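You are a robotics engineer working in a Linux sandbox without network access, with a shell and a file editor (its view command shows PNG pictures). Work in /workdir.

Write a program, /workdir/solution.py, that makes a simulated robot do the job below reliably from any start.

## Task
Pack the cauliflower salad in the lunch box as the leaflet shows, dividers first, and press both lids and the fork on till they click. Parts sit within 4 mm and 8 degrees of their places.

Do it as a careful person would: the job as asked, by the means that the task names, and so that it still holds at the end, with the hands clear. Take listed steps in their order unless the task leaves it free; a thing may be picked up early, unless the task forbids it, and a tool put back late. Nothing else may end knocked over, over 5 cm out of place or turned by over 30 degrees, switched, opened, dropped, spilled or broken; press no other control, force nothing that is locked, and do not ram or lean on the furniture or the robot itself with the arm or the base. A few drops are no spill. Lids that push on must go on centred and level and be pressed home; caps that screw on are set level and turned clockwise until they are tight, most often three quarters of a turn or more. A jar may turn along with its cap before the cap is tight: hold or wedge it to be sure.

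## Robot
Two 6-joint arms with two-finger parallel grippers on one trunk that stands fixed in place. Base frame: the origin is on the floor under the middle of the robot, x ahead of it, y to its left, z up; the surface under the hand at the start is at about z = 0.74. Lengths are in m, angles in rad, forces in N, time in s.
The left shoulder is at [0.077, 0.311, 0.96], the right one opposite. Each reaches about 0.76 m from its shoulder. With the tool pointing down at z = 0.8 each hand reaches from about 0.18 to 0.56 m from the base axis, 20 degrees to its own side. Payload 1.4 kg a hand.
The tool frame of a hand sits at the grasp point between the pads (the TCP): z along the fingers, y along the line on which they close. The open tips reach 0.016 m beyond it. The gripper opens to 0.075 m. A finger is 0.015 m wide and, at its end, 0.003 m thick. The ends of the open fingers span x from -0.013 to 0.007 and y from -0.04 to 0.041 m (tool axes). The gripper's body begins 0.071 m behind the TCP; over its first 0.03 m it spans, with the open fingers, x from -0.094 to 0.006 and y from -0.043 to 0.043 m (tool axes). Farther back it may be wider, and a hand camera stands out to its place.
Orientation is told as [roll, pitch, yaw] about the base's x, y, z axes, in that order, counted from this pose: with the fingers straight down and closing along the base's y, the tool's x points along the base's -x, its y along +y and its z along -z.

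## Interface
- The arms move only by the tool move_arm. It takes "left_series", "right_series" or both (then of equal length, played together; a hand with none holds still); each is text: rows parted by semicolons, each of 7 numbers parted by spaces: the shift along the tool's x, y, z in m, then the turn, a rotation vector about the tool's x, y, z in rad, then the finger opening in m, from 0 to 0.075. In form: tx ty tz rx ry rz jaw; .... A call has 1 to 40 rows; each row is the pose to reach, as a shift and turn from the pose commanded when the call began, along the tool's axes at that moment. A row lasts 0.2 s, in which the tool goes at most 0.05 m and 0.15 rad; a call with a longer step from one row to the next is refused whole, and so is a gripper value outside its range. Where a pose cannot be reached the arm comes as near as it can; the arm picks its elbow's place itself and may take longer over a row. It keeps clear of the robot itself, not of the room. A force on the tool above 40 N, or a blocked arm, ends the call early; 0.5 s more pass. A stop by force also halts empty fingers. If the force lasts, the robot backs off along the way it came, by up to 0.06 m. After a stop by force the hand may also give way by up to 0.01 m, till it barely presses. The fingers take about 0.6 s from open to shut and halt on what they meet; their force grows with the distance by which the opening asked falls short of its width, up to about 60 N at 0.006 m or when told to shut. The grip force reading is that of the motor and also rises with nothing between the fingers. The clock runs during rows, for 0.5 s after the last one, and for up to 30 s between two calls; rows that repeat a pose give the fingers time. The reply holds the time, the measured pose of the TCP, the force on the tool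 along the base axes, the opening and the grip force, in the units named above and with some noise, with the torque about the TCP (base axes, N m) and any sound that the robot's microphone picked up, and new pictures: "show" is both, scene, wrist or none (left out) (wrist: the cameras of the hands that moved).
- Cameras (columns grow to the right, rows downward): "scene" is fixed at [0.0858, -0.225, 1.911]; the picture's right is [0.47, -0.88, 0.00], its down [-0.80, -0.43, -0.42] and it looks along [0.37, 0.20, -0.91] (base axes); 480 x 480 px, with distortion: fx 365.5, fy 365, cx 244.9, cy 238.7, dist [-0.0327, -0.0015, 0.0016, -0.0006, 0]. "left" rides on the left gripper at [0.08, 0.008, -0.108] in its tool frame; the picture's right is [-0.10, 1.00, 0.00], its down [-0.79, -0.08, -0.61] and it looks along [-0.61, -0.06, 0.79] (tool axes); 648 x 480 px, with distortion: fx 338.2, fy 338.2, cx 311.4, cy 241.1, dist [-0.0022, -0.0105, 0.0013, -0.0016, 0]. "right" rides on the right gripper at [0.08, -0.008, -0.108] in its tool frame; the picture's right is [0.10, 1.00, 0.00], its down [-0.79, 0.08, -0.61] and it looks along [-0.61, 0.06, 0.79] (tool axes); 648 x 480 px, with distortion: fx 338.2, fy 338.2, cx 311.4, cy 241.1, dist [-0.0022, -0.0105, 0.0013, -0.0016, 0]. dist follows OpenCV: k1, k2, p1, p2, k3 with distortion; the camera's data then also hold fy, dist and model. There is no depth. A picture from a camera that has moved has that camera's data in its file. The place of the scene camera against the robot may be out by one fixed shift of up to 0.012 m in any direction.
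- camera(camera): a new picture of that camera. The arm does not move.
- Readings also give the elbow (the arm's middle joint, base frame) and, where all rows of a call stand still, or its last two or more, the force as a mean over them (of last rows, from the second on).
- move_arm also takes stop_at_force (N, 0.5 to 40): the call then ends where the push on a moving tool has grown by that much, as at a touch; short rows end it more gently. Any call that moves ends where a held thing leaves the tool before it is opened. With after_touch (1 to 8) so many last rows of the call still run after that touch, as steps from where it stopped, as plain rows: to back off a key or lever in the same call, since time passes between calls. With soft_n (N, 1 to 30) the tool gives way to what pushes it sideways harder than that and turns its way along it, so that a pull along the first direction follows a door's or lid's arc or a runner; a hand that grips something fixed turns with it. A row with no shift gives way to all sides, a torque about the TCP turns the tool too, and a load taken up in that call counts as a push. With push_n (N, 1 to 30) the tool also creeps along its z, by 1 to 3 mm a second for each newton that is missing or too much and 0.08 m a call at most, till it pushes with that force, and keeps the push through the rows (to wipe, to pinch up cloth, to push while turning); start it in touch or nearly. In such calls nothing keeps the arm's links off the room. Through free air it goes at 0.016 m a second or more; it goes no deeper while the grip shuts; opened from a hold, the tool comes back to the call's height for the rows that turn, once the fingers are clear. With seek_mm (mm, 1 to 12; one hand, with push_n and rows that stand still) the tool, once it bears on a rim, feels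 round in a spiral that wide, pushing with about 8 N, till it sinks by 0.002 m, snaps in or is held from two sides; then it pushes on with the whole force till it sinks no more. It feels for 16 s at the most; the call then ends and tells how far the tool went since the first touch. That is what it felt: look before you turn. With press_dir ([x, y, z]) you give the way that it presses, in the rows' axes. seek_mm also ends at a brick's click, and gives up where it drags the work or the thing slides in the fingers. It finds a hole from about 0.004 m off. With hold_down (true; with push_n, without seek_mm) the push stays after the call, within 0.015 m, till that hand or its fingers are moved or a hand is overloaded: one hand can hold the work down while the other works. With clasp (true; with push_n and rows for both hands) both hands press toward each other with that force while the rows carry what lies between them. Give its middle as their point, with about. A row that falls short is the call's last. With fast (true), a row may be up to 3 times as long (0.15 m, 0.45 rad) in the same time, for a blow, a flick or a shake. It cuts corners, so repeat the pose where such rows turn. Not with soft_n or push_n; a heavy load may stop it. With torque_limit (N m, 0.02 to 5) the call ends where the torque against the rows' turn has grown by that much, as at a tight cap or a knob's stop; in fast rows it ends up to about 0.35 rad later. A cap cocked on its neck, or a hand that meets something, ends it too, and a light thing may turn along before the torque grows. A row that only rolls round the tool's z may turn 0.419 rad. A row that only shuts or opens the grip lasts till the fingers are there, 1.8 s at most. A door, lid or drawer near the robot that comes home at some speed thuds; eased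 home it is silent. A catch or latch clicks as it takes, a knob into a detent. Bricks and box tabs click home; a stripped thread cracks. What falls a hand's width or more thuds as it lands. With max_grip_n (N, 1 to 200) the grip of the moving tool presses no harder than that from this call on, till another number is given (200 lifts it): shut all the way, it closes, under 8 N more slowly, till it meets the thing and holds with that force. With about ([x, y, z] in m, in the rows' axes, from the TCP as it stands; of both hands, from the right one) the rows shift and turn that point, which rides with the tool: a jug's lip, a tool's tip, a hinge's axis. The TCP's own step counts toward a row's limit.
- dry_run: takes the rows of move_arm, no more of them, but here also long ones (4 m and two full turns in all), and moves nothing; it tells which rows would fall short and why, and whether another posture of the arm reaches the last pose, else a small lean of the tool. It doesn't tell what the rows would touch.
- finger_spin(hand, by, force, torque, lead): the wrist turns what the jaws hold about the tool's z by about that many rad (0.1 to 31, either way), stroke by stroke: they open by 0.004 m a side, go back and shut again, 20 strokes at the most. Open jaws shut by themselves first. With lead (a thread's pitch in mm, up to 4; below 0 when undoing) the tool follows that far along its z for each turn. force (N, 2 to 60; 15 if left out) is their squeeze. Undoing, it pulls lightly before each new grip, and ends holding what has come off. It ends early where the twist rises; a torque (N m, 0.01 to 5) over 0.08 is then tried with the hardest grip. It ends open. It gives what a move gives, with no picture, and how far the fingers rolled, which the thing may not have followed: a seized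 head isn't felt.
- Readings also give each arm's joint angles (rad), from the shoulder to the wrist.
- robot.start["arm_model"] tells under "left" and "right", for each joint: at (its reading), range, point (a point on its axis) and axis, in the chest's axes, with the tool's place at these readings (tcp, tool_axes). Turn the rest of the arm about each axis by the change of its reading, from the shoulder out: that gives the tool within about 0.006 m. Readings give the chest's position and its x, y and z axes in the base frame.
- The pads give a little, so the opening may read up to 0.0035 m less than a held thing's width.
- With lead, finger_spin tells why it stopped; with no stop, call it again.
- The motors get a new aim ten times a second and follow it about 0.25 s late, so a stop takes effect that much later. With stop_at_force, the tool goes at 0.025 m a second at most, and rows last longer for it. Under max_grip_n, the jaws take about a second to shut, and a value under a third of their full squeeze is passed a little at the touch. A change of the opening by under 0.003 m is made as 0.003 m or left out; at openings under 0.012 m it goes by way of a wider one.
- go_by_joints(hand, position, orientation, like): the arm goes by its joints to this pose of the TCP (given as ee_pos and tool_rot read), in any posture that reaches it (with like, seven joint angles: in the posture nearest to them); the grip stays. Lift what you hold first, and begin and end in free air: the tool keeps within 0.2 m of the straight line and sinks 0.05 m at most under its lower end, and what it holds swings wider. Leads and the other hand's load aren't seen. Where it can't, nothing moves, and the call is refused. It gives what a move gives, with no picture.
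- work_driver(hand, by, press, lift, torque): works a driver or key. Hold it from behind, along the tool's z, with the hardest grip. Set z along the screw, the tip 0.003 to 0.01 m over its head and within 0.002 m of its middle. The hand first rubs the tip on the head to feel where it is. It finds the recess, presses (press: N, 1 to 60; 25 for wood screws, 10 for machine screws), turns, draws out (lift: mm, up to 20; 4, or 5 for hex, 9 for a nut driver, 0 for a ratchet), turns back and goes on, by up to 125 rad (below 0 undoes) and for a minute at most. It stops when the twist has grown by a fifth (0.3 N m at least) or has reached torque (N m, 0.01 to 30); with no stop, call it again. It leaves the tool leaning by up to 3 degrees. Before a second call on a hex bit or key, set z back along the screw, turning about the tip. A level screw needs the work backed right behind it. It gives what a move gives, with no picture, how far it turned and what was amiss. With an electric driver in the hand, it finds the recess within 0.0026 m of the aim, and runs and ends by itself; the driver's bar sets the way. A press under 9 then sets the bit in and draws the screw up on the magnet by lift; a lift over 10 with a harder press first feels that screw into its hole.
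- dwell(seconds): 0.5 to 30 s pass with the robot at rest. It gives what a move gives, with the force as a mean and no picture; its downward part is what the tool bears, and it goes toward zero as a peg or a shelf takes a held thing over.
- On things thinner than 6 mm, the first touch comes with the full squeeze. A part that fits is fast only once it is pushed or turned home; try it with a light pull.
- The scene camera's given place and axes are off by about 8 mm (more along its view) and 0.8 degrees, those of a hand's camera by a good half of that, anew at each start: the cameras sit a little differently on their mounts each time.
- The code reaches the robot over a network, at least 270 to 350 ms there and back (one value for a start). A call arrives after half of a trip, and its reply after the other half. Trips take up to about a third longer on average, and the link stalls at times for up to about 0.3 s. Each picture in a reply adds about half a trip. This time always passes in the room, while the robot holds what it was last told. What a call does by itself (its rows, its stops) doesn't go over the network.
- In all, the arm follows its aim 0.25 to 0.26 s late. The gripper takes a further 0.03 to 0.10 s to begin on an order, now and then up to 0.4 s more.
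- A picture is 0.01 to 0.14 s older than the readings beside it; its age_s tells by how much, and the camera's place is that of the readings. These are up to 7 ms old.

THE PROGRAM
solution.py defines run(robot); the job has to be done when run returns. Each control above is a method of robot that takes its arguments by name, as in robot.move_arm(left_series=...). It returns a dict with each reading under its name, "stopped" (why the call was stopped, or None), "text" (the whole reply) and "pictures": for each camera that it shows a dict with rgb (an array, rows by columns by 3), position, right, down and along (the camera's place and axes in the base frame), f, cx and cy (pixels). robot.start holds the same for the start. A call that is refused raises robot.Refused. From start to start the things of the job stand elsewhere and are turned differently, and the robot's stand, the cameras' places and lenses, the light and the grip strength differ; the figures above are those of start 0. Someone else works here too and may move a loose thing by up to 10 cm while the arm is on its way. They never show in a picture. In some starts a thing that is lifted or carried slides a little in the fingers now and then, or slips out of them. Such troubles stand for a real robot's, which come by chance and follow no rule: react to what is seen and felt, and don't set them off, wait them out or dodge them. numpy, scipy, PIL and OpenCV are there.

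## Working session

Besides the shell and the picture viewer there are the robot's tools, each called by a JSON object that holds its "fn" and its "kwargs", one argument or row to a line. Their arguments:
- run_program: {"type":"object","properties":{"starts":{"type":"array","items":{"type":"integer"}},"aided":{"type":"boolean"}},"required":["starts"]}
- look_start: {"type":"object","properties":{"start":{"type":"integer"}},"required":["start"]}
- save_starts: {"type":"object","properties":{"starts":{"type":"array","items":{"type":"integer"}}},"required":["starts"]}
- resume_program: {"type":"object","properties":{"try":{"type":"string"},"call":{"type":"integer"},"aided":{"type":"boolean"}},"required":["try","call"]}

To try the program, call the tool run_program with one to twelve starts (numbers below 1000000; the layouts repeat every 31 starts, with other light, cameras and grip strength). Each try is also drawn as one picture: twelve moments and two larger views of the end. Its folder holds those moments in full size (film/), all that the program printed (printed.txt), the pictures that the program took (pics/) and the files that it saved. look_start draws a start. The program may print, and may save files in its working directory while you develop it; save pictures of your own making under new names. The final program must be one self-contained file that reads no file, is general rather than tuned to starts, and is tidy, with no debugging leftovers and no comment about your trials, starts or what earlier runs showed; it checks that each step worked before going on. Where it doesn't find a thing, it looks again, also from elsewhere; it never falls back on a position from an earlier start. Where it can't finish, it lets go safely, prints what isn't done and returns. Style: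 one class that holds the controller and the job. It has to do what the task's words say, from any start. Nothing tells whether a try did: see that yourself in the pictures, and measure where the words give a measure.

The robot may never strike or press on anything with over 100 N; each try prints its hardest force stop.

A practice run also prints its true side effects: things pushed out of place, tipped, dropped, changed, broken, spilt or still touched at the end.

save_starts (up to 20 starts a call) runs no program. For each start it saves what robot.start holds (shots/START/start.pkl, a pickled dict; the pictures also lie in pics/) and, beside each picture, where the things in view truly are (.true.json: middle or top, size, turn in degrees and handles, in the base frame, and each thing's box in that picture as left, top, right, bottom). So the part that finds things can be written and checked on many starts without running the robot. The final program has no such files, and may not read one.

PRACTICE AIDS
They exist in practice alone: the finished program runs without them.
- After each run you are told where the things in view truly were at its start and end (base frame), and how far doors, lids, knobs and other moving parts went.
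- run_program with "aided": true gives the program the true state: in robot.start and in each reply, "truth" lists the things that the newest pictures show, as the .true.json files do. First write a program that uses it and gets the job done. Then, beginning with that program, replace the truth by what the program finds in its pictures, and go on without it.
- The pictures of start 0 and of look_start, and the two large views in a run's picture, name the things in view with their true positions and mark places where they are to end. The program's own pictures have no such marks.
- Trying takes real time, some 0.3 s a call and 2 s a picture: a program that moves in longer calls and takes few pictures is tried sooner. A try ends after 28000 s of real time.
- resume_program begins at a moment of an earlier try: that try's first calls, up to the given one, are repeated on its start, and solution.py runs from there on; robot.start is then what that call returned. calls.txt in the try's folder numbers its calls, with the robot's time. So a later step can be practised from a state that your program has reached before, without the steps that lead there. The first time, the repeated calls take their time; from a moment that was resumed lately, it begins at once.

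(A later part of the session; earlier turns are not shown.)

```bash
cd /workdir && cat dev/src/d_ctrl.py
```

```text
class Packer:
    """Drives the two arms and does the job."""

    def __init__(self, robot):
        self.robot = robot
        self.arms = [self.new_arm(side, robot.start) for side in ("left", "right")]
        self.left, self.right = self.arms
        self.box = None
        self.board = None
        self.room = ROBOT_BODY
        self.things = []
        self.sightings = []
        self.clicked = False

    # ------------------------------------------------------------------------------ moving

    @staticmethod
    def new_arm(side, reply):
        q, picture = read_joints(side, reply), reply["pictures"][side]
        axes = Rotation.from_matrix(np.c_[picture["right"], picture["down"], picture["along"]]).as_matrix()
        return Record(side=side, q=q, aim=q.copy(), lag=FRICTION_LAG.copy(), jaw=OPEN, width=OPEN, force=np.zeros(3),
                      mount=inverse(forward(side, q)) @ frame(axes, picture["position"]),
                      errors=USUAL_ERRORS.copy(), tips=None, greys=[], parked=False, held=None, grip=None)

    @staticmethod
    def tool(arm):
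        return true_tool(arm.side, arm.errors, arm.q)

    @staticmethod
    def joints(arm, tools):
        """The joint readings at which the tool truly has these poses."""
        q = backward(arm.side, inverse(stand_error(arm.side, arm.errors)) @ tools)
        return q - joint_errors(arm.errors, q - arm.errors[:6])

    def reach(self, arm, tools):
        """How far each pose keeps the joints from their limits; negative where it is out of reach."""
        q = self.joints(arm, tools)
        room = np.minimum(q + FRICTION_LAG[0] - JOINT_LOW, JOINT_HIGH - q - FRICTION_LAG[1])
        return np.nan_to_num(room.min(-1), nan=-1.0) - 0.02

    def play(self, arm, aims, jaws, **options):
        """Sends commanded joint angles as rows and takes in the reply. Tells why it stopped, if it did."""
        rows, last = [], arm.aim
        for aim, jaw in zip(aims, np.broadcast_to(jaws, len(aims))):
            step = offset(forward(arm.side, aim), forward(arm.side, last))
            count = int(max(length(step[:3]) / 0.045, length(step[3:]) / 0.135)) + 1
            rows += [(last + (aim - last) * k / count, jaw) for k in range(1, count + 1)]
            last = aim
        for first in range(0, len(rows), 40):
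            batch = rows[first:first + 40]
            steps = inverse(forward(arm.side, arm.aim)) @ forward(arm.side, np.array([aim for aim, _ in batch]))
            numbers = np.c_[offset(steps, np.eye(4)), [jaw for _, jaw in batch]]
            series = "; ".join(" ".join(f"{n:.6f}" for n in row) for row in numbers)
            reply = self.robot.move_arm(**{arm.side + "_series": series}, **options)
            arm.aim, arm.jaw = batch[-1]
            self.take_in(arm, reply)
            if reply["stopped"] or "out of reach" in reply["text"]:
                self.hold_still(arm)
                return reply["stopped"] or "out of reach"
        return None

    def hold_still(self, arm):
        """After a call that fell short, makes the arm's present pose the commanded one."""
        arm.aim = np.clip(arm.motor, JOINT_LOW + 0.01, JOINT_HIGH - 0.01)
        pose = forward(arm.side, arm.aim)
        heading, lean, roll = angles_of(pose).tolist()
        self.robot.go_by_joints(hand=arm.side, position=pose[:3, 3].tolist(), orientation=[roll, -lean, heading])
        self.take_in(arm, self.robot.dwell(seconds=0.5))

    def take_in(self, arm, reply):
        arm.motor = read_joints(arm.side, reply)
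        arm.q = np.clip(arm.q, arm.motor - BACKLASH, arm.motor + BACKLASH)
        arm.width = reply[arm.side + "_gripper_width"]
        arm.force = np.array(reply.get(arm.side + "_mean force", reply[arm.side + "_ft_force"]))
        self.clicked |= any(row.startswith("heard") and ("click" in row or "snap" in row) for row in reply["text"].split("\n"))
        if arm.held:
            arm.held.pose = self.tool(arm) @ inverse(arm.grip)
            if arm.width < 0.4 * arm.held.kind.width:
                arm.held.sure, arm.held = False, None

    def follow(self, arm, goals, **options):
        """Moves through joint angles, leading each joint by the lag that its friction causes."""
        aims, anchor, way, run = [], arm.q, np.zeros(6), np.zeros(6)
        lead = np.clip(arm.aim - arm.q, *(0.8 * arm.lag))
        for goal in goals:
            step = np.where(np.abs(goal - anchor) > 0.0006, goal - anchor, 0)
            run = np.where(step * way < 0, 0, run) + step
            way = np.where(step == 0, way, np.sign(step))
            wanted = np.where(way == 0, lead, np.where(way > 0, arm.lag[1], arm.lag[0]))
            if not aims and np.abs(wanted - lead).max() > 0.01:
                aims.append(anchor + 0.1 * lead + 0.9 * wanted)
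            lead, anchor = wanted, anchor + step
            aims.append(anchor + lead)
        stopped = self.play(arm, aims + aims[-1:] * 2, arm.jaw, **options)
        if not stopped:
            arm.q = np.where(np.abs(run) > 0.015, arm.motor - way * BACKLASH, arm.q)
        return stopped

    def drive(self, arm, path, **options):
        return self.follow(arm, self.joints(arm, path), **options)

    def fine_step(self, arm, goal, lever):
        """The best change of the joints toward a pose. A joint sticks and slips in a very small
        step, so each one either stays or makes a fair step, and the others make up for it."""
        full = self.joints(arm, goal) - arm.q
        rows = jacobian(arm.side, arm.q + full / 2) * np.array([1, 1, 0.6, lever, lever, lever])[:, None]
        best, best_cost = np.zeros(6), length(rows @ full)
        for moving in grid(*[(0, 1)] * 6)[1:].astype(bool):
            step = np.zeros(6)
            step[moving] = np.linalg.lstsq(rows[:, moving], rows @ full, rcond=None)[0]
            scatter = np.where(np.abs(step) < 0.015, 0.003, 0.0015) * moving
            cost = np.hypot(length(rows @ (full - step)), np.linalg.norm(rows * scatter))
            if cost < best_cost and np.abs(step[moving]).min() > 0.004:
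                best, best_cost = step, cost
        return best

    def creep(self, arm, goal, lever=0.07, free=True, **options):
        """A short, exact move at a steady pace; lever weighs turns against shifts. In free air it
        also learns the joints' lags. Tells whether anything was left to do."""
        step = self.fine_step(arm, goal, lever)
        if not step.any():
            return False
        count = int(np.abs(step).max() / 0.014) + 1
        stopped = self.follow(arm, arm.q + step * np.arange(1, count + 1)[:, None] / count, **options)
        if free and not stopped:
            for joint in np.nonzero(step)[0]:
                way, gain = int(step[joint] > 0), 0.6 if abs(step[joint]) > 0.015 else 0.25
                arm.lag[way, joint] += gain * np.clip(arm.aim[joint] - arm.q[joint] - arm.lag[way, joint], -0.01, 0.01)
        return True

    def settle(self, arm, goal, lever=0.07, free=True):
        """Creeps till the tool is as near to the pose as it gets. Tells whether it moved at all."""
        steps = 0
        while steps < 4 and self.creep(arm, goal, lever, free):
            steps += 1
        return steps > 0

    def set_jaw(self, arm, jaw, **options):
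        self.play(arm, [arm.aim] * 3, np.clip(jaw, 0, OPEN), **options)

    # ------------------------------------------------------------------------------ keeping clear

    def solids(self, skip, shape):
        return [block for thing in self.things if thing is not skip for block in carried(thing.pose, getattr(thing.kind, shape))]

    def obstacles(self, skip=None):
        return self.room + (carried(self.box, BOX_WALLS + BOX_RIBS) if self.box is not None else []) + self.solids(skip, "bodies")

    def screens(self, skip=None):
        return self.room + carried(self.box, BOX_WALLS + BOX_RIBS + BOX_SOCKETS) + self.solids(skip, "screens")

    @staticmethod
    def clearance(arm, tools, points, blocks, most=0.05):
        """For each tool pose the least distance of the wrist and of these points of the hand from
        the table and the solids. What is far from the fingers is less surely placed."""
        motor = wrist_motor(arm.side, tools)
        world = np.concatenate([apply(tools, points), motor], -2)
        doubt = np.r_[0.004 * ramp(-points[:, 2], 0.03, 0.06), np.full(motor.shape[-2], 0.007)]
        least = np.minimum(world[..., 2] - TABLE, nearest(world, blocks, most + 0.007))
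        return np.minimum((least - doubt).min(-1), most)

    def route(self, arm, goal, margin):
        """Tool poses to the goal that keep the hand and its load clear, by way of two corners if need be."""
        start = self.tool(arm)
        points = hand_points(max(arm.width, 0.02))
        if arm.held:
            points = np.vstack([points, apply(inverse(arm.grip), arm.held.kind.edges)])
        blocks = self.obstacles(arm.held)
        ends = np.array([start, goal])
        spare = self.clearance(arm, ends, points, blocks) - 0.002
        step, turn = (0.02, 0.07) if arm.held else (0.03, 0.09)
        detours = [[]]
        for back, rise in sorted(grid([0, 0.04, 0.08, 0.13, 0.2], [0, 0.03, 0.07]), key=length)[1:]:
            top, front = max(start[2, 3], goal[2, 3]) + rise, max(start[0, 3], goal[0, 3]) - back
            corners = [frame(end[:3, :3], (min(end[0, 3], front), end[1, 3], top)) for end in (start, goal)]
            detours += [corners, corners[:1], corners[1:]]
        best, best_room = None, -np.inf
        for corners in detours:
            stops = [start] + corners + [goal]
            path = np.vstack([line(a, b, step, turn) for a, b in zip(stops, stops[1:])])
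            if self.reach(arm, path).min() < -0.015 or np.abs(np.diff(self.joints(arm, path), axis=0)).max(initial=0) > 0.35:
                continue
            room = self.clearance(arm, path, points, blocks, margin + 0.005)
            need = np.minimum(margin, (spare + 0.15 * length(path[:, None, :3, 3] - ends[:, :3, 3])).min(1))
            if (room >= need).all():
                return path
            if (room >= np.minimum(need, need / 2)).all() and (room - need).min() > best_room:
                best, best_room = path, (room - need).min()
        return best

    def travel(self, arm, goal, margin=0.015):
        """Goes to a pose through free air, with the other arm out of the way. Tells whether it got there."""
        self.park(self.left if arm is self.right else self.right)
        path, arm.parked = self.route(arm, goal, margin), False
        return path is not None and not self.drive(arm, path)

    def park(self, arm):
        sign = 1 if arm is self.left else -1
        for _ in range(2):
            if not arm.parked:
                path = self.route(arm, frame(attitude(sign * 0.5, 0.25), (0.31, sign * 0.46, 0.98)), 0.03)
                arm.parked = path is not None and not self.drive(arm, path)

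    def rise(self, arm, height=HOVER):
        start = self.tool(arm)
        path = line(start, raised(start, height), step=0.008)
        path = path[np.logical_and.accumulate(self.reach(arm, path) > -0.02)]
        return len(path) > 0 and not self.drive(arm, path)

    # ------------------------------------------------------------------------------ looking

    def look(self, arm):
        """A picture from the arm's camera, with its colours balanced on the gripper's grey."""
        picture = self.robot.camera(camera=arm.side)["pictures"][arm.side]
        view = Record(arm=arm, q=arm.q, pose=self.camera_pose(arm, arm.errors, arm.q), colours={},
                      image=picture["rgb"].astype(np.float32), centre=np.array([picture["cx"], picture["cy"]]),
                      focal=np.array([picture["f"], picture.get("fy", picture["f"])]),
                      dist=np.array(picture.get("dist", np.zeros(5))))
        gripper = gripper_mask(view, true_mount(arm.mount, arm.errors), arm.width)
        view.gripper = np.float32(cv2.dilate(gripper, disc(10 if arm.tips is None else 2)))
        if len(arm.greys) < 20:
            arm.greys.append(grey_of(view.image[cv2.erode(gripper, disc(20)) > 0]))
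        gain = GRIPPER_GREY / np.mean(arm.greys, 0)
        view.image = np.float32(np.minimum(view.image * gain, 255 * gain.min()))
        return view

    @staticmethod
    def camera_pose(arm, errors, q):
        return true_tool(arm.side, errors, q) @ true_mount(arm.mount, errors)

    def viewpoints(self, arm, target, ranges, margin, rolls=(0.0,), depression=0.33):
        """Free tool poses from which the target shows in the part of the picture that the gripper leaves free."""
        bearing = np.arctan2(*(target - SHOULDER[arm.side])[1::-1])
        heading, lean, roll, far = grid(bearing + np.arange(-1.2, 1.21, 0.2), np.arange(-0.15, 0.8, 0.15), rolls, ranges).T
        mount = true_mount(arm.mount, arm.errors)
        aim = mount[:3, 3] + far[:, None] * (mount[:3, :3] @ unit(np.array([0, -depression, 1])))
        rot = attitude(heading, lean, roll)
        tools = frame(rot, target - np.einsum("nij,nj->ni", rot, aim))
        tools = tools[self.reach(arm, tools) > 0.03]
        return tools[self.clearance(arm, tools, hand_points(OPEN), self.obstacles(), margin + 0.01) > margin]

    def look_at(self, arm, target, far, lean, turn, margin=0.02):
        """Takes a picture of a place from about that far, with about that lean and turn of the hand."""
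        tools = self.viewpoints(arm, target, far * np.array([1, 1.15, 1.35]), margin)
        heading = turn + 0.7 * np.arctan2(*(target - SHOULDER[arm.side])[1::-1])
        cost = [length((angles_of(tool)[:2] - (heading, lean)) * (0.5, 1))
                + 4 * abs(length((tool @ arm.mount)[:3, 3] - target) - far) for tool in tools]
        for index in np.argsort(cost)[:6]:
            if self.travel(arm, tools[index], margin):
                return self.look(arm)
        return None

    # ------------------------------------------------------------------------------ calibration

    def find_box(self, view):
        """The box by this view alone, from the largest filled patches of its colour."""
        filled = cv2.morphologyEx((colour(view, "teal") > 0.5).astype(np.uint8), cv2.MORPH_CLOSE, disc(3))
        finds = []
        for pixels in blobs(cv2.morphologyEx(filled, cv2.MORPH_OPEN, disc(4)), 3000)[:2]:
            middle, _, degrees = cv2.minAreaRect(np.float32(on_height(view, pixels[::7], TABLE + 0.03)[:, :2]))
            yaw = (np.radians(degrees) + np.pi / 4) % (np.pi / 2) - np.pi / 4
            turns = (0, np.pi) if self.box is None else (np.pi * (self.box[0, 0] < 0),)
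            finds += [self.fit_box(view, level(*middle, TABLE, yaw + turn)) for turn in turns]
        best = max(finds, key=lambda found: found.share, default=None)
        return best if best and best.share > 0.7 and best.seen > 0.4 else None

    @staticmethod
    def fit_box(view, guess):
        spread = [0.02] * 3 + [0.07] * 3
        rough = fit([view], guess, [BOX_SHELL], spread, (60, 40, 25, 12, 6)).pose
        return fit([view], rough, [BOX_SHELL] + BOX_RINGS, spread, (5, 3, 3))

    def add_sighting(self, view, found):
        """Keeps where a camera saw the box, weighted by the fit and by the play of the joints. One
        that disagrees with the others shows that the box was moved, or else is thrown away."""
        play = jacobian(view.arm.side, view.q, found.pose[:3, 3]) * 0.0014
        weight = np.linalg.cholesky(np.linalg.inv(2 * np.linalg.inv(found.information) + play @ play.T)).T
        stay = self.sightings[-1].stay if self.sightings else 0
        sighting = Record(view=view, box=inverse(view.pose) @ found.pose, weight=weight, stay=stay, guess=found.pose)
        before = [arm.errors for arm in self.arms], self.box
        self.sightings.append(sighting)
        for _ in range(2):
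            if self.solve_errors() < 6:
                return True
            (self.left.errors, self.right.errors), self.box = before
            sighting.stay += 1
        self.sightings.pop()
        return False

    def solve_errors(self):
        """Finds the arms' errors that agree with all sightings of the box, which may have been moved
        between stays, and with the fingertips' places in the pictures. Tells the last misfit."""
        size = len(USUAL_ERRORS)
        firsts = {sighting.stay: sighting.guess for sighting in self.sightings}

        def misfits(x):
            out, stays = [], x[2 * size:].reshape(-1, 3)
            boxes = frame(about(2, stays[:, 2]), np.c_[stays[:, :2], np.full(len(stays), TABLE)])
            for arm, errors in zip(self.arms, x[:2 * size].reshape(2, -1)):
                own = [s for s in self.sightings if s.view.arm is arm]
                out.append((errors - USUAL_ERRORS) / ERROR_SPREAD)
                if own:
                    seen = self.camera_pose(arm, errors, np.array([s.view.q for s in own])) @ np.array([s.box for s in own])
                    gaps = offset(seen, boxes[[s.stay for s in own]])
                    for sighting, gap in zip(own, gaps):
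                        sighting.misfit = sighting.weight @ gap
                        out.append(sighting.misfit)
                if arm.tips is not None:
                    tips = (FINGERTIP + (0, OPEN / 2, 0)) * np.array([[1, -1, 1], [1, 1, 1]])
                    pixels = lens(own[0].view, apply(inverse(true_mount(arm.mount, errors)), tips))
                    out.append((pixels - arm.tips).ravel() / 0.4)
            return np.concatenate(out)

        start = np.r_[self.left.errors, self.right.errors, np.ravel([(*p[:2, 3], yaw_of(p)) for p in firsts.values()])]
        result = least_squares(misfits, start, loss="soft_l1", f_scale=3, x_scale=0.01, ftol=1e-4, max_nfev=25)
        self.left.errors, self.right.errors = result.x[:2 * size].reshape(2, -1)
        self.box = level(*result.x[-3:-1], TABLE, result.x[-1])
        for sighting in self.sightings:
            sighting.view.pose = self.camera_pose(sighting.view.arm, sighting.view.arm.errors, sighting.view.q)
        return np.abs(self.sightings[-1].misfit).max()

    def calibrate(self, arm, count=12):
        """Looks at the box from postures that differ as much as they can."""
        visited, views = [], []
        for _ in range(count + 6):
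            margin = 0.06 if len(views) < 2 else 0.03
            tools = self.viewpoints(arm, self.box[:3, 3] + 0.025 * UP, (0.23, 0.27, 0.32), margin, (-0.45, -0.2, 0, 0.2, 0.45))
            q = self.joints(arm, tools)
            spread = length(q[:, None] - np.array(visited)).min(1) if views else -length(q - np.median(q, 0))
            if visited and not views:
                spread[length(q[:, None] - np.array(visited)).min(1) < 0.3] = -np.inf
            visited.append(q[spread.argmax()])
            if not self.travel(arm, tools[spread.argmax()], margin):
                continue
            view = self.look(arm)
            found = self.fit_box(view, self.box)
            if found.share < 0.75 or found.seen < 0.4:
                found = self.find_box(view)
            if found and self.add_sighting(view, found):
                views.append(view)
            if len(views) == count:
                break
        arm.tips = fingertip_pixels(views)
        self.solve_errors()

    def locate_box(self):
        """First sight of the box, and a cautious guess at the leaflet behind it."""
        for y, lean in grid((-0.06, 0.06, -0.2), (0.3, 0.5, 0.12)):
            self.travel(self.right, frame(attitude(0.2, lean), (0.37, y, 1.0)))
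            found = self.find_box(self.look(self.right))
            if found:
                x, y = found.pose[:2, 3]
                self.box = level(x, y, TABLE, yaw_of(found.pose))
                self.room = ROBOT_BODY + [solid(frame(about(1, 0.15), (x + 0.15, y, TABLE)), (0.1, 2.0, 0.6)),
                                          solid(shift(x, y, TABLE), (1.0, 2.0, 0.05))]
                return
        raise RuntimeError("the lunch box was not found")
```

```bash
cd /workdir && cat dev/src/e_find.py
```

```text
    # ------------------------------------------------------------------------------ finding the things

    def find_board(self, views):
        """Finds the cutting board, and by it the table's edges, the leaflet and the wall."""
        x, y = self.box[:2, 3]
        for guess in patches(views, BOARD_FACE, (x - 0.02, y + 0.24), (x + 0.15, y + 0.45), 2):
            found = fit(views, guess, [BOARD_TOP], [0.02, 0.02, 0.002, 0.003, 0.003, 0.02], (40, 25, 12, 6, 4))
            if found.share > 0.5:
                self.board = level(*found.pose[:2, 3], TABLE, yaw_of(found.pose))
                self.room = ROBOT_BODY + carried(self.board, [BOARD, LEAFLET, WALL])
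                return True
        return False

    def ground(self, points):
        """The height of what is under points, and their distance from the step at the board's edge."""
        step = distance(points * (1, 1, 0), solid(shift(z=-1 - TABLE) @ self.board, (*2 * BOARD.half[:2], 2)))
        return TABLE + np.where(step < 0, 2 * BOARD.half[2], BOX_FLOOR * self.in_box(points)), np.abs(step)

    def in_box(self, points):
        return (np.abs((points - self.box[:3, 3]) @ self.box[:3, :2]) < np.array(BOX_SIZE[:2]) / 2).all(-1)

    @staticmethod
    def match(kind, guess, views, spread, widths, screens, spots=1, hand=None):
        """Fits a thing to the views and scores the fit by its outline and by the colours of so many
        spots. For a thing in the hand, the spread is given in the axes of that tool pose."""
        parts, axes = (kind.parts, np.eye(3)) if hand is None else (kind.held_parts, hand[:3, :3])
        found = fit(views[:4], guess, parts, spread, widths, screens, axes)
        fills = [filling(views, found.pose, area, screens) for area in kind.inside[:spots]]
        found.fills = fills
        found.score = found.share * float(ramp(found.seen, 0.1, 0.3)) * np.prod(fills)
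        found.sure = found.score > 0.5 and min(fills) > 0.85 and tilt_of(found.pose) < 0.06
        return found

    def examine(self, kind, guess, views, screens):
        """Fits a thing near a rough pose, in each of the ways in which it may lie there."""
        middle = apply(guess, UP[None] * kind.height / 2)[0]
        views = sorted([view for view in views if in_view(view, middle + UP * kind.height / 2)],
                       key=lambda view: length(view.pose[:3, 3] - middle))
        floor, step = self.ground(middle)
        upright = level(*middle[:2], floor + (0.005 if kind is DIVIDER else 0), yaw_of(guess))
        spin = 1e-3 if len(kind.turns) > 2 else 0.1
        turns = (0, np.pi) if kind is FORK else (0,)
        tries = [(upright @ level(0, 0, 0, turn), 0.002, 0.003, 1.0) for turn in turns]
        if tilt_of(guess) > 0.06:
            tries.append((guess, 0.004, 0.15, 0.94))
        if len(kind.turns) > 2 and step < 0.03:
            outward = np.round(np.arctan2(*(middle - self.board[:3, 3])[1::-1]) / (np.pi / 2)) * np.pi / 2
            tries.append((level(*middle[:2], TABLE + 0.006, outward) @ frame(about(1, 0.25)), 0.005, 0.2, 0.94))
        plain = len(tries)
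        if kind.tipped:
            tilt, height = kind.tipped
            tries += [(raised(upright, height) @ frame(about(2, turn) @ about(1, tilt)) @ shift(z=-0.6 * kind.height),
                       0.003, 0.15, 0.9) for turn in ROUND[::3]]
        finds = []
        for pose, rise, tilt, credit in tries:
            spread = [0.01, 0.01, rise, tilt, tilt, max(spin, tilt * (tilt > 0.1))]
            finds.append(self.match(kind, pose, views, spread, (16, 10, 7, 6), screens, len(kind.inside)))
            finds[-1].score *= credit
            if finds[-1].score > 0.88 or len(finds) == plain + 1 and max(found.score for found in finds) < 0.1:
                break
        self.last_finds = finds
        return max(finds, key=lambda found: found.score)

    def detect(self, views):
        """Replaces the loose things by those that the views show."""
        self.things = [thing for thing in self.things if thing.place is not None]
        low, high = self.board[:2, 3] + TABLE_LOW, self.board[:2, 3] + TABLE_HIGH
        screens, finds = self.screens(), []
        for kind in STEPS:
            for guess in patches(views, kind.face, low, high, self.missing(kind) and len(kind.places) + 5):
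                if distance(guess[:3, 3] + 0.02 * UP, carried(self.board, [LEAFLET])[0]) > 0.01:
                    finds.append((self.examine(kind, guess, views, screens), kind))
        self.all_finds = finds
        for found, kind in sorted(finds, key=lambda find: -find[0].score):
            thing = Record(kind=kind, pose=found.pose, sure=found.sure, place=None, fast=False, tries=0)
            apart = all(length(middle_of(thing) - middle_of(other)) > 0.025 for other in self.things)
            if found.score > 0.3 and apart and self.missing(kind):
                self.things.append(thing)

    def of_kind(self, kind):
        return [thing for thing in self.things if thing.kind is kind]

    def missing(self, kind):
        return len(kind.places) - len(self.of_kind(kind))

    def survey(self):
        """Looks over the whole table, from other sides too as long as something is missing."""
        for turn, lean, ahead in ((0, 0.1, 0), (0.6, 0.25, 0.04), (-0.6, 0.0, -0.03)):
            views = []
            for arm, targets in ((self.left, ((-0.12, 0.1), (0.1, 0.2), (0.1, 0.44), (-0.1, 0.48), (-0.1, 0.27))),
                                 (self.right, ((0.06, -0.35), (-0.11, -0.3), (-0.13, -0.05), (0.02, -0.03)))):
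                for x, y in targets:
                    views.append(self.look_at(arm, self.box[:3, 3] + (x + ahead, y, 0), 0.28, lean, turn))
            views = [view for view in views if view]
            if self.board is not None or self.find_board(views):
                self.detect(views)
                if not any(self.missing(kind) for kind in STEPS):
                    return
        if self.board is None:
            raise RuntimeError("the cutting board was not found")

    def follow_box(self, view):
        """Takes the box to be where this view shows it, with all that is in it. Tells whether it is shown."""
        guess = level(*self.box[:2, 3], TABLE, yaw_of(self.box))
        lid = next((thing for thing in self.of_kind(BOX_LID) if thing.fast), None)
        if view.arm.held and view.arm.held.kind is BOX_LID:
            view = cleared(view)
        slots = [FILLED_SLOTS[thing.place] for thing in self.of_kind(DIVIDER) if thing.fast]
        found = fit([view], guess, SHUT_BOX if lid else [BOX_SHELL] + BOX_RINGS + slots,
                    [0.003, 0.003, 0.001, 0.003, 0.003, 0.01], (14, 8, 4, 3), self.solids(lid, "screens"))
        self.last_box = found
        if found.share < 0.4 or found.visible < 24:
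            return False
        self.move_box(found.pose)
        return True

    def move_box(self, pose):
        for thing in self.things:
            if self.in_box(middle_of(thing)) and not any(thing is arm.held for arm in self.arms):
                thing.pose = pose @ inverse(self.box) @ thing.pose
        self.box = pose

    def recover_box(self, arm):
        """Finds the box anew from farther off."""
        for turn, lean in ((0, 0.1), (0.5, 0.3), (-0.5, 0.0)):
            view = self.look_at(arm, self.box[:3, 3], 0.3, lean, turn)
            found = view and not self.follow_box(view) and self.find_box(view)
            if found:
                self.move_box(level(*found.pose[:2, 3], TABLE, yaw_of(found.pose)))
            if view and self.follow_box(view):
                return
        raise RuntimeError("the lunch box was lost from sight")

    def confirm(self, thing, views, tilt=0.003):
        """Corrects the pose of a thing by views that should show it. Tells whether they do."""
        tilt = max(tilt, 0.05 * (tilt_of(thing.pose) > 0.06))
        spread = [0.006, 0.006, 0.0015 + 0.01 * tilt, tilt, tilt, 1e-3 if len(thing.kind.turns) > 2 else 0.05]
        found = self.match(thing.kind, thing.pose, views, spread, (20, 12, 6, 4), self.screens(thing))
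        self.last_confirm = found
        if found.score > 0.25:
            thing.pose = found.pose
        return found.score > 0.25

    def look_around(self, point):
        """Close views of a place from three sides. In the box they are steep, and lined up on the box."""
        arm = min(self.arms, key=lambda arm: length(point - SHOULDER[arm.side]))
        boxed, views = self.in_box(point), []
        for turn, lean in ((-0.7, 0.1), (0.0, -0.1), (0.7, 0.1)) if boxed else ((-0.9, 0.6), (0.0, 0.1), (0.9, 0.6)):
            view = self.look_at(arm, point, 0.21, lean, turn)
            if view and (not boxed or self.follow_box(view)):
                view.box = self.box
                views.append(view)
        for view in views:
            view.pose = self.box @ inverse(view.box) @ view.pose
        if boxed and not views:
            self.recover_box(arm)
        return views

    def study(self, thing):
        """Looks closely at a thing that was not seen well, and over the whole table if it is gone."""
        views = self.look_around(middle_of(thing))
        found = self.examine(thing.kind, thing.pose, views, self.screens(thing))
        if found.score > 0.3:
            thing.pose, thing.sure = found.pose, True
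            return
        thing.place = None
        self.survey()
        for other in self.of_kind(thing.kind):
            other.sure |= length(middle_of(other) - middle_of(thing)) < 0.01
```

```bash
cd /workdir && cat dev/src/f_plan.py dev/src/g_job.py
```

```text
    # ------------------------------------------------------------------------------ planning

    def seat(self, kind, index):
        """The pose that a thing is to have in the end. The pot's lid goes where the pot stands."""
        pose = self.box @ kind.places[index]
        if kind is POT_LID:
            pose[:2, 3] = apply(self.of_kind(POT)[0].pose, POT.height * UP[None])[0, :2]
        return pose

    def appraise(self, arm, tools, thing):
        """What it costs to take or leave a thing at each tool pose; infinite where it cannot be done."""
        room = np.minimum(self.reach(arm, tools), self.reach(arm, raised(tools, HOVER)))
        cost, ok = np.full(room.shape, np.inf), room > 0
        free = self.clearance(arm, tools[ok], hand_points(thing.kind.width + 0.004), self.obstacles(thing), 0.007)
        slant = np.arccos(np.clip(-tools[ok][:, 2, 2], -1, 1))
        cost[ok] = (np.where(free > -0.001, ((0.007 - free) / 0.004) ** 2, np.inf)
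                    + ramp(room[ok], 0.2, 0) + 1.5 * np.maximum(slant - 0.35, 0))
        return cost

    def cheapest(self, arm, thing, pose, grips, give=NO_SLACK):
        """For each grip the least cost of having a thing at a pose, and the turn and slack that give it."""
        turns = frame(about(2, np.array(thing.kind.turns)))
        variants = (turns[:, None] @ give.poses).reshape(-1, 4, 4)
        cost = self.appraise(arm, (pose @ variants)[:, None] @ grips, thing) + np.tile(give.cost, len(turns))[:, None]
        return cost.min(0), variants[cost.argmin(0)]

    def spots(self, thing, count=8):
        """Free and level places on the table for a thing, first those that both arms reach best."""
        low, high = self.board[:2, 3] + TABLE_LOW + 0.015, self.board[:2, 3] + TABLE_HIGH - 0.015
        yaws = np.arange(4) * np.pi / 2 if len(thing.kind.turns) <= 2 else [0]
        x, y, yaw = grid(np.arange(low[0], high[0], 0.02), np.arange(-0.4, 0.4, 0.02), yaws).T
        poses = frame(about(2, yaw), np.c_[x, y, 0 * x + TABLE + 0.01])
        points = apply(poses, thing.kind.edges * (1, 1, 0))
        height, step = self.ground(points)
        blocks = [block for block in self.obstacles(thing) if block.half[2] > BOARD.half[2] or block.half[0] < 0.1]
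        room = nearest(points, blocks + [solid(self.box, BOX_SIZE)], 0.05).min(1)
        usable = ((points[..., :2] > low) & (points[..., :2] < high)).all((1, 2)) & (room > 0.012)
        usable &= (np.ptp(height, axis=1) == 0) & (step.min(1) > 0.006)
        poses[:, 2, 3] = height[:, 0]
        rank = np.max([length(poses[:, :3, 3] - shoulder) for shoulder in SHOULDER.values()], 0) - 2 * room
        chosen = []
        for i in np.nonzero(usable)[0][np.argsort(rank[usable])]:
            if len(chosen) < count * len(yaws) and all(np.hypot(x[i] - x[j], y[i] - y[j]) > 0.05 or yaw[i] != yaw[j] for j in chosen):
                chosen.append(i)
        return poses[chosen]

    def plan(self, thing, index):
        """The cheapest first leg toward a place in the box: straight there, or to a spot on the table
        from which either hand takes the thing anew. None if there is no way."""
        grips, own = thing.kind.holds.poses, thing.kind.holds.cost
        give = thing.kind.sway if self.in_box(middle_of(thing)) else NO_SLACK
        takes = [self.cheapest(arm, thing, thing.pose, grips, give) for arm in self.arms]
        leaves = [self.cheapest(arm, thing, self.seat(thing.kind, index), grips, thing.kind.slack)[0] for arm in self.arms]

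        def legs(spot, ends, rest):
            for arm, (take, turns), end in zip(self.arms, takes, ends):
                i = np.argmin(own + take + end)
                yield Record(arm=arm, hold=grips[i], turn=turns[i], spot=spot, cost=own[i] + take[i] + end[i] + rest)

        best = min(legs(None, leaves, 0), key=lambda leg: leg.cost)
        least = RELAY + min((own + take).min() for take, _ in takes) + min((own + leave).min() for leave in leaves)
        for spot in self.spots(thing) if thing.kind is not DIVIDER else ():
            if best.cost > least + 0.1:
                there = [self.cheapest(arm, thing, spot, grips, thing.kind.table_slack)[0] for arm in self.arms]
                rest = RELAY + min((own + self.cheapest(arm, thing, spot, grips)[0] + leave).min()
                                   for arm, leave in zip(self.arms, leaves))
                best = min(best, *legs(spot, there, rest), key=lambda leg: leg.cost)
        return best if np.isfinite(best.cost) else None

    def opening(self, arm, thing, tool, width):
        """The opening that leaves the fingers as clear of the thing as of all else."""
        jaws, blocks = np.minimum(width + np.arange(0.004, 0.025, 0.001), OPEN), self.obstacles(thing)
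        room = [min((jaw - width) / 2, self.clearance(arm, tool[None], hand_points(jaw), blocks)[0]) for jaw in jaws]
        return jaws[np.argmax(room)]

    # ------------------------------------------------------------------------------ taking and leaving

    def line_up(self, arm, goal, entry, lever):
        """Sinks to the entry height over a pose of the tool."""
        for height in (0.058, 0.035):
            if height > entry + 0.005:
                self.creep(arm, raised(goal, height), lever)
        self.settle(arm, raised(goal, entry), lever)

    def lower(self, arm, goal, entry, lever):
        """Sinks on from the entry height. Tells how far above the pose the tool ends."""
        for height in np.linspace(entry, 0, int(entry / 0.018) + 2)[1:]:
            self.creep(arm, raised(goal, height), lever, free=False)
            if self.tool(arm)[2, 3] > goal[2, 3] + height + 0.007:
                break
        return self.tool(arm)[2, 3] - goal[2, 3]

    def pick(self, thing, leg):
        """Takes a thing up as planned. Tells whether it is in the hand."""
        arm, kind = leg.arm, thing.kind
        planned = thing.pose @ leg.turn @ leg.hold
        if not self.travel(arm, raised(planned, HOVER)):
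            return False
        view = self.look(arm)
        if self.in_box(middle_of(thing)):
            self.follow_box(view)
        thing.sure = self.confirm(thing, [view])
        goal = thing.pose @ leg.turn @ leg.hold
        if not thing.sure or length(offset(goal, planned)[:3]) > 0.012 or self.reach(arm, goal) < -0.015:
            return False
        jaw = self.opening(arm, thing, goal, kind.width)
        self.set_jaw(arm, jaw)
        self.line_up(arm, goal, 0.02, 0.04)
        down = self.lower(arm, goal, 0.02, 0.04) < 0.005
        if down:
            self.set_jaw(arm, 0, max_grip_n=kind.squeeze)
        if not down or abs(arm.width - kind.width) > 0.006:
            self.set_jaw(arm, jaw)
            self.rise(arm)
            thing.sure = False
            return False
        # The fingers centre the thing between them and turn it square to them.
        meant, thing.pose = inverse(leg.hold), thing.pose @ leg.turn
        arm.held, arm.grip = thing, inverse(moved(meant, offset(inverse(self.tool(arm)) @ thing.pose, meant) * (1, 0, 1, 0, 1, 0)))
        if kind is DIVIDER and not self.in_box(middle_of(thing)):
            self.room = self.room + carried(thing.pose, [RACK])
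        self.rise(arm)
        return arm.held is not None

    def check_grip(self, arm, view):
        """Corrects where the held thing sits in the fingers."""
        thing, tool = arm.held, self.tool(arm)
        found = self.match(thing.kind, tool @ inverse(arm.grip), [view], [0.003, 0.0007, 0.003, 0.005, 0.03, 0.005],
                           (20, 12, 6, 4), (), hand=tool)
        self.last_grip = found
        if found.score > 0.25:
            arm.grip = inverse(found.pose) @ tool
        thing.pose = tool @ inverse(arm.grip)

    def sight_seat(self, arm, view, index):
        """The place of the held thing as this view shows it, or None."""
        if not self.follow_box(view):
            return None
        if arm.held.kind is POT_LID:
            self.confirm(self.of_kind(POT)[0], [view], 0.02)
        return self.seat(arm.held.kind, index)

    def put(self, arm, spot, index):
        """Sets the held thing down on a spot, or else at its place. Tells whether it did."""
        thing, kind = arm.held, arm.held.kind
        for _ in range(4):
            target = self.seat(kind, index) if spot is None else spot
            cost, (variant,) = self.cheapest(arm, thing, target, arm.grip[None], kind.slack if spot is None else kind.table_slack)
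            planned = target @ variant @ arm.grip
            if not np.isfinite(cost[0]) or not self.travel(arm, raised(planned, HOVER)) or not arm.held:
                return False
            view = self.look(arm)
            self.check_grip(arm, view)
            if spot is None:
                target = self.sight_seat(arm, view, index)
            if target is None:
                self.recover_box(arm)
            elif length(offset(target @ variant @ arm.grip, planned) * (1, 1, 1, 0.1, 0.1, 0.1)) < 0.012:
                return self.set_down(arm, target, variant, index if spot is None else None)
            if not arm.held:
                break
        return False

    def set_down(self, arm, target, variant, index):
        """Lowers the held thing and lets it go. Over a place in the box it is first lined up by sight."""
        thing, kind = arm.held, arm.held.kind
        variant = raised(variant, 0 if index is None else kind.rest)
        lever = length(apply(inverse(arm.grip), kind.edges)).max()
        self.line_up(arm, target @ variant @ arm.grip, kind.entry, lever)
        for _ in range(3):
            seen = self.sight_seat(arm, self.look(arm), index) if arm.held and index is not None else None
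            if seen is None:
                break
            target = seen
            miss = length((apply(thing.pose, kind.edges) - apply(target @ variant, kind.edges))[:, :2]).mean()
            if miss < 0.001 or not self.settle(arm, raised(target @ variant @ arm.grip, kind.entry), lever):
                break
        goal = target @ variant @ arm.grip
        short = self.lower(arm, goal, kind.entry, lever) if arm.held else 1
        if index is not None and not self.clicked and short < 0.011 and (short > 0.003 or kind.slack is not NO_SLACK):
            self.settle(arm, goal, lever, free=False)
            short = self.tool(arm)[2, 3] - goal[2, 3]
        if not arm.held or short > 0.005 and not self.clicked:
            self.rise(arm, goal[2, 3] + HOVER - self.tool(arm)[2, 3])
            return False
        self.release(arm)
        thing.pose = target @ level(0, 0, 0, yaw_of(variant))
        return True

    def release(self, arm):
        thing, arm.held = arm.held, None
        self.set_jaw(arm, self.opening(arm, thing, self.tool(arm), max(arm.width + 0.001, thing.kind.width - 0.001)))
        self.rise(arm)

    def set_aside(self, arm):
        """Leaves the held thing on a free spot of the table."""
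        thing = arm.held
        for spot in self.spots(thing, 20):
            if not arm.held or self.put(arm, spot, None):
                break
        thing.sure = False

    def let_go(self, arm):
        """Frees the hand: on a free spot if there is one, else on whatever is below it."""
        self.set_aside(arm)
        if arm.held:
            start = self.tool(arm)
            path = line(start, raised(start, TABLE - arm.held.pose[2, 3]), step=0.005)
            self.drive(arm, path[np.logical_and.accumulate(self.reach(arm, path) > -0.02)], stop_at_force=12)
        if arm.held:
            self.release(arm)

    def press(self, thing):
        """Presses on a thing with the fingertips, harder and harder, till it clicks."""
        jaw, point = thing.kind.press
        heading, lean = grid(ROUND if len(thing.kind.turns) > 2 else (0, np.pi), np.arange(-0.2, 0.7, 0.05)).T
        tips = np.c_[np.where(lean > 0, 0.007, -0.005), 0 * lean, 0.016 + 0 * lean]
        holds = frame(attitude(heading, lean), point) @ frame(pos=-tips)
        costs = []
        for arm in self.arms:
            tools = thing.pose @ holds
            room = np.minimum(self.reach(arm, tools), self.reach(arm, raised(tools, HOVER)))
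            free = self.clearance(arm, tools, hand_points(jaw), self.obstacles(thing), 0.01)
            costs.append(np.where((room > 0.05) & (free > 0), ramp(room, 0.4, 0) + np.abs(lean - 0.1) - 50 * free, np.inf))
        side, best = np.unravel_index(np.argmin(costs), np.shape(costs))
        arm = self.arms[side]
        if not np.isfinite(costs[side][best]) or not self.travel(arm, raised(thing.pose @ holds[best], HOVER)):
            return
        self.set_jaw(arm, jaw)
        view = self.look(arm)
        if thing.kind is not BOX_LID:
            self.follow_box(view)
        if not self.confirm(thing, [view], 0.03):
            return
        goal = raised(level(*thing.pose[:3, 3], yaw_of(thing.pose)) @ holds[best], -0.002)
        self.line_up(arm, goal, 0.012, 0.03)
        self.lower(arm, goal, 0.012, 0.03)
        tip = apply(forward(arm.side, arm.q), tips[best][None])[0]
        rest, per_newton = arm.aim, -jacobian(arm.side, arm.q, tip)[2] / JOINT_STIFFNESS
        for force in range(4, 40, 3):
            stopped = self.play(arm, [rest + force * per_newton] * 3, jaw)
            self.last_force = force
            if stopped or self.clicked or arm.force[2] > 33:
                break
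        if not stopped:
            self.play(arm, [rest + force * per_newton / 2, rest, rest], jaw)
        self.rise(arm)

    # ------------------------------------------------------------------------------ the job

    def misplacement(self, thing, index):
        """How far a thing is from a place, as a share of the 4 mm and 8 degrees that are allowed."""
        kind = thing.kind
        gap = inverse(self.seat(kind, index)) @ thing.pose
        turn = 0 if len(kind.turns) > 2 else np.abs((yaw_of(gap) - np.array(kind.turns) + np.pi) % (2 * np.pi) - np.pi).min()
        return max(length(apply(gap, UP[None] * kind.height / 2)[0, :2]) / 0.004, np.hypot(tilt_of(gap), turn) / np.radians(8))

    def next_move(self, kind):
        """The thing to be packed next and the number of its place: first one that lies amiss in the box."""
        own = self.of_kind(kind)
        free = [i for i in range(len(kind.places)) if i not in [thing.place for thing in own]]
        loose = [thing for thing in own if thing.place is None]
        for thing in loose:
            if self.in_box(middle_of(thing)):
                return thing, min(free, key=lambda i: length(self.seat(kind, i)[:3, 3] - middle_of(thing)))
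        return min(loose, key=lambda thing: thing.tries + length(middle_of(thing) - self.box[:3, 3])), free[0]

    def advance(self, thing, index):
        """Carries a thing one leg toward its place, and checks how it has come to rest."""
        leg, self.clicked = self.plan(thing, index), False
        if leg is None or not self.pick(thing, leg):
            thing.tries += 1
            if thing.sure and not thing.kind.press and self.misplacement(thing, index) < self.allowance(thing):
                thing.place = index
            return
        arm, kind = leg.arm, thing.kind
        if not (self.put(arm, leg.spot, index) or arm.held and self.put(arm, leg.spot, index)):
            thing.tries += 1
            if arm.held:
                self.let_go(arm)
        elif leg.spot is not None:
            thing.sure = self.confirm(thing, [self.look(arm)])
        elif kind.press:
            thing.place = index
            if not self.clicked and (kind is not FORK or self.inspect([thing])):
                self.press(thing)
            thing.fast = self.clicked
            if not thing.fast:
                thing.place, thing.sure = None, False
        else:
            view, thing.place = self.look(arm), index
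            if not (self.follow_box(view) and self.confirm(thing, [view]) and self.misplacement(thing, index) < 0.6):
                self.inspect([thing])
            thing.fast = kind is DIVIDER and thing.place is not None
        if thing.fast:
            thing.pose = self.seat(kind, index)

    @staticmethod
    def allowance(thing):
        """The misplacement that passes. It leaves room for errors of measurement, less after each try."""
        return min(0.72 + 0.08 * thing.tries, 1.05)

    def inspect(self, things):
        """Measures packed things from three sides; those that are amiss count as loose again."""
        views = self.look_around(np.mean([middle_of(thing) for thing in things], 0))
        for thing in things:
            thing.sure = self.confirm(thing, views, 0.03)
            if not thing.sure or self.misplacement(thing, thing.place) > self.allowance(thing):
                thing.place, thing.tries = None, thing.tries + 1
        return all(thing.place is not None for thing in things)

    def pack(self, kind):
        for _ in range(6 * len(kind.places) + 8):
            own = self.of_kind(kind)
            doubtful = [thing for thing in self.things if not thing.sure and (thing.kind is kind or self.in_box(middle_of(thing)))]
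            if self.missing(kind):
                self.survey()
            elif doubtful:
                self.study(doubtful[0])
            elif any(thing.place is None for thing in own):
                self.advance(*self.next_move(kind))
            elif kind.slack is NO_SLACK or self.inspect(own):
                return
        raise RuntimeError(f"a {kind.name} is not in its place")

    def prepare(self):
        self.locate_box()
        for arm in (self.right, self.left):
            self.calibrate(arm)
        self.sightings = []
        self.survey()

    def review(self):
        """Measures the loose food once more before the lid shuts it in, and repacks what has shifted."""
        for kind in (FLORET, CUCUMBER):
            for thing in self.of_kind(kind):
                thing.tries = max(thing.tries, 3)
            self.pack(kind)

    def work(self):
        try:
            self.prepare()
            for kind in STEPS:
                if kind is BOX_LID:
                    self.review()
                self.pack(kind)
        except (RuntimeError, self.robot.Refused) as trouble:
            print("Stopped:", trouble)
        for arm in self.arms:
            if arm.held:
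                self.let_go(arm)
            self.park(arm)
        undone = [kind.name for kind in STEPS if sum(thing.place is not None for thing in self.of_kind(kind)) < len(kind.places)]
        print("Not done: " + ", ".join(undone) if undone else "The lunch box is packed and shut, with the fork on it.")
```

```bash
cd /workdir && cat dev/devrun.py dev/sol_job.py; cat solution.py; ls runs
```

```text
"""Development runner: logs against the truth and keeps checkpoints."""
from job import *
from harness import *
import glob
NAMES={'floret':'raw floret','corn cup':'sweet corn cup','fork':'picnic fork'}
def mm(x): return np.round(np.asarray(x,float)*1e3,1).tolist()
def dg(x): return np.round(np.degrees(x),1).tolist()
class Dev(Packer):
    quiet=True
    def say(s,*a): print(s.robot.n,*a,flush=True)
    def look(s,arm):
        v=super().look(arm);v.n=s.robot.n
        for t in s.robot.truth or []:
            if t['name']=='lunch box': s.tbox=t
        pickle.dump((s.robot.n,arm.side,v.pose,s.tool(arm),s.box,[(t.kind.name,t.pose,t.place,t is arm.held) for t in s.things],arm.grip if arm.held else None,arm.greys[:20],arm.width),open('views.pkl','ab'))
        return v
    def true(s,thing):
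        T=[t for t in s.robot.truth or [] if t['name']==NAMES.get(thing.kind.name,thing.kind.name)]
        return min(T,key=lambda t:length(t['centre']-middle_of(thing))) if T else None
    def err(s,thing):
        t=s.true(thing)
        return 'e%s t%d/%d'%(mm(middle_of(thing)-t['centre']),np.degrees(tilt_of(thing.pose)),t['tilt']) if t else ''
    def rel(s,thing):
        """estimated and true offset from the nearest place, in the box frame"""
        t=s.true(thing);P=min(thing.kind.places,key=lambda P:length((s.box@P)[:3,3]-thing.pose[:3,3]));m=P[:3,3]+UP*thing.kind.height/2
        e=apply(inverse(s.box),middle_of(thing)[None])[0]-m;o='est%s t%d'%(mm(e),np.degrees(tilt_of(thing.pose)))
        if t and hasattr(s,'tbox'): o+=' TRUE%s t%d'%(mm(about(2,-yaw_of(s.box))@(np.array(t['centre'])-s.tbox['centre']+(0,0,.025))-m),t['tilt'])
        return o
    def confirm(s,thing,views,*a):
        before=thing.pose;r=super().confirm(thing,views,*a);f=s.last_confirm
        s.say('  confirm',thing.kind.name[:8],len(views),'sc%.2f seen%.2f'%(f.score,f.seen),'d',mm(f.pose[:3,3]-before[:3,3]),s.rel(thing) if s.in_box(middle_of(thing)) else s.err(thing));return r
    def follow_box(s,view):
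        b=s.box;r=super().follow_box(view);f=s.last_box
        if not s.quiet or not r: s.say('  box sh%.2f seen%.2f'%(f.share,f.seen),'d',mm(f.pose[:3,3]-b[:3,3]),dg(yaw_of(f.pose)-yaw_of(b)),'z',mm(f.pose[2,3]-TABLE),'e',mm(f.pose[:2,3]-s.tbox['centre'][:2]) if hasattr(s,'tbox') else '')
        return r
    def check_grip(s,arm,view):
        g=inverse(arm.grip);r=super().check_grip(arm,view);f=s.last_grip;d=offset(inverse(s.tool(arm))@f.pose,g)
        s.say('  grip sc%.2f seen%.2f'%(f.score,f.seen),'w',mm(arm.width),'d',mm(d[:3]),dg(d[3:]),s.err(arm.held));return r
    def lower(s,arm,goal,entry,lever):
        r=super().lower(arm,goal,entry,lever);d=offset(s.tool(arm),goal)
        s.say('  down',mm(d[:3]),dg(d[3:]),'att',np.round(np.degrees(angles_of(goal))).tolist(),'F',arm.force.round(0).tolist());return r
    def release(s,arm):
        t=arm.held
        if s.in_box(middle_of(t)): s.say('  let go',s.rel(t).split(' TRUE')[0],'F',arm.force.round(0).tolist())
        super().release(arm)
    def pick(s,thing,leg):
        s.say('PICK',thing.kind.name,thing.pose[:2,3].round(3),leg.arm.side,'cost%.1f'%leg.cost,'direct' if leg.spot is None else leg.spot[:2,3].round(2))
        r=super().pick(thing,leg)
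        if not r: s.say('  PICK FAILED w',mm(leg.arm.width))
        return r
    def put(s,*a):
        r=super().put(*a)
        if not r: s.say('  PUT FAILED')
        return r
    def press(s,thing):
        s.say('PRESS',thing.kind.name);s.last_force=None;super().press(thing);s.say('  pressed',s.last_force,s.clicked)
    def study(s,thing):
        s.say('STUDY',thing.kind.name,thing.pose[:2,3].round(3));super().study(thing);s.say('  studied',[round(float(f.score),2) for f in s.last_finds],s.err(thing))
    def inspect(s,things):
        s.say('INSPECT',len(things));return super().inspect(things)
    def survey(s):
        s.say('SURVEY');super().survey();s.say('  missing',[(k.name,s.missing(k)) for k in STEPS if s.missing(k)],'unsure',[t.kind.name for t in s.things if not t.sure])
    def plan(s,thing,place):
        r=super().plan(thing,place)
        if r is None: s.say('NO PLAN',thing.kind.name,thing.pose[:3,3].round(3),dg(tilt_of(thing.pose)))
        return r
    def next_move(s,kind):
        s.save();return super().next_move(kind)
    def pack(s,kind):
        s.save();super().pack(kind);s.say('DONE',kind.name)
    def save(s):
        pickle.dump({k:v for k,v in s.__dict__.items() if k!='robot' and not k.startswith(('last_','all_'))},open('ck%d.pkl'%s.robot.n,'wb'))
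    @classmethod
    def resume(cls,robot,run,n):
        s=cls.__new__(cls);s.__dict__.update(pickle.load(open('/workdir/runs/%s/ck%d.pkl'%(run,n),'rb')));s.robot=Rec(robot);s.robot.n=n
        for t in s.things: t.kind=[k for k in STEPS if k.name==t.kind.name][0]
        s.clicked=False
        if run.startswith('013'):
            s.room=ROBOT_BODY+carried(s.board,[BOARD,LEAFLET,WALL])+s.room[5:]
            for t in s.of_kind(DIVIDER): t.pose,t.fast=s.seat(DIVIDER,t.place),True
        return s
def whole(robot,p=None):
    p=p or Dev(Rec(robot));t=time.time();c=time.process_time()
    p.work();p.say('END',int(time.time()-t),int(time.process_time()-c))
import sys; sys.path.insert(0,'/workdir/dev')
from devrun import *
def run(robot): whole(robot)
import sys; sys.path.insert(0,'/workdir/dev')
from devrun import *
def run(robot): whole(robot)
002_start1
003_start1
004_start11
004_start4
004_start9
005_start9
006_start4
006_start9
007_start4
007_start9
008_start9
009_start1
010_start0
010_start2
011_start1
011_start10
011_start11
011_start3
011_start4
011_start5
011_start6
011_start7
011_start8
011_start9
012_start31
013_start40
014_start40
015_start40
016_start39
017_start40
018_start40
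019_start40
020_start40
021_start40
022_start40
023_start40
024_start31
024_start32
024_start33
024_start34
```

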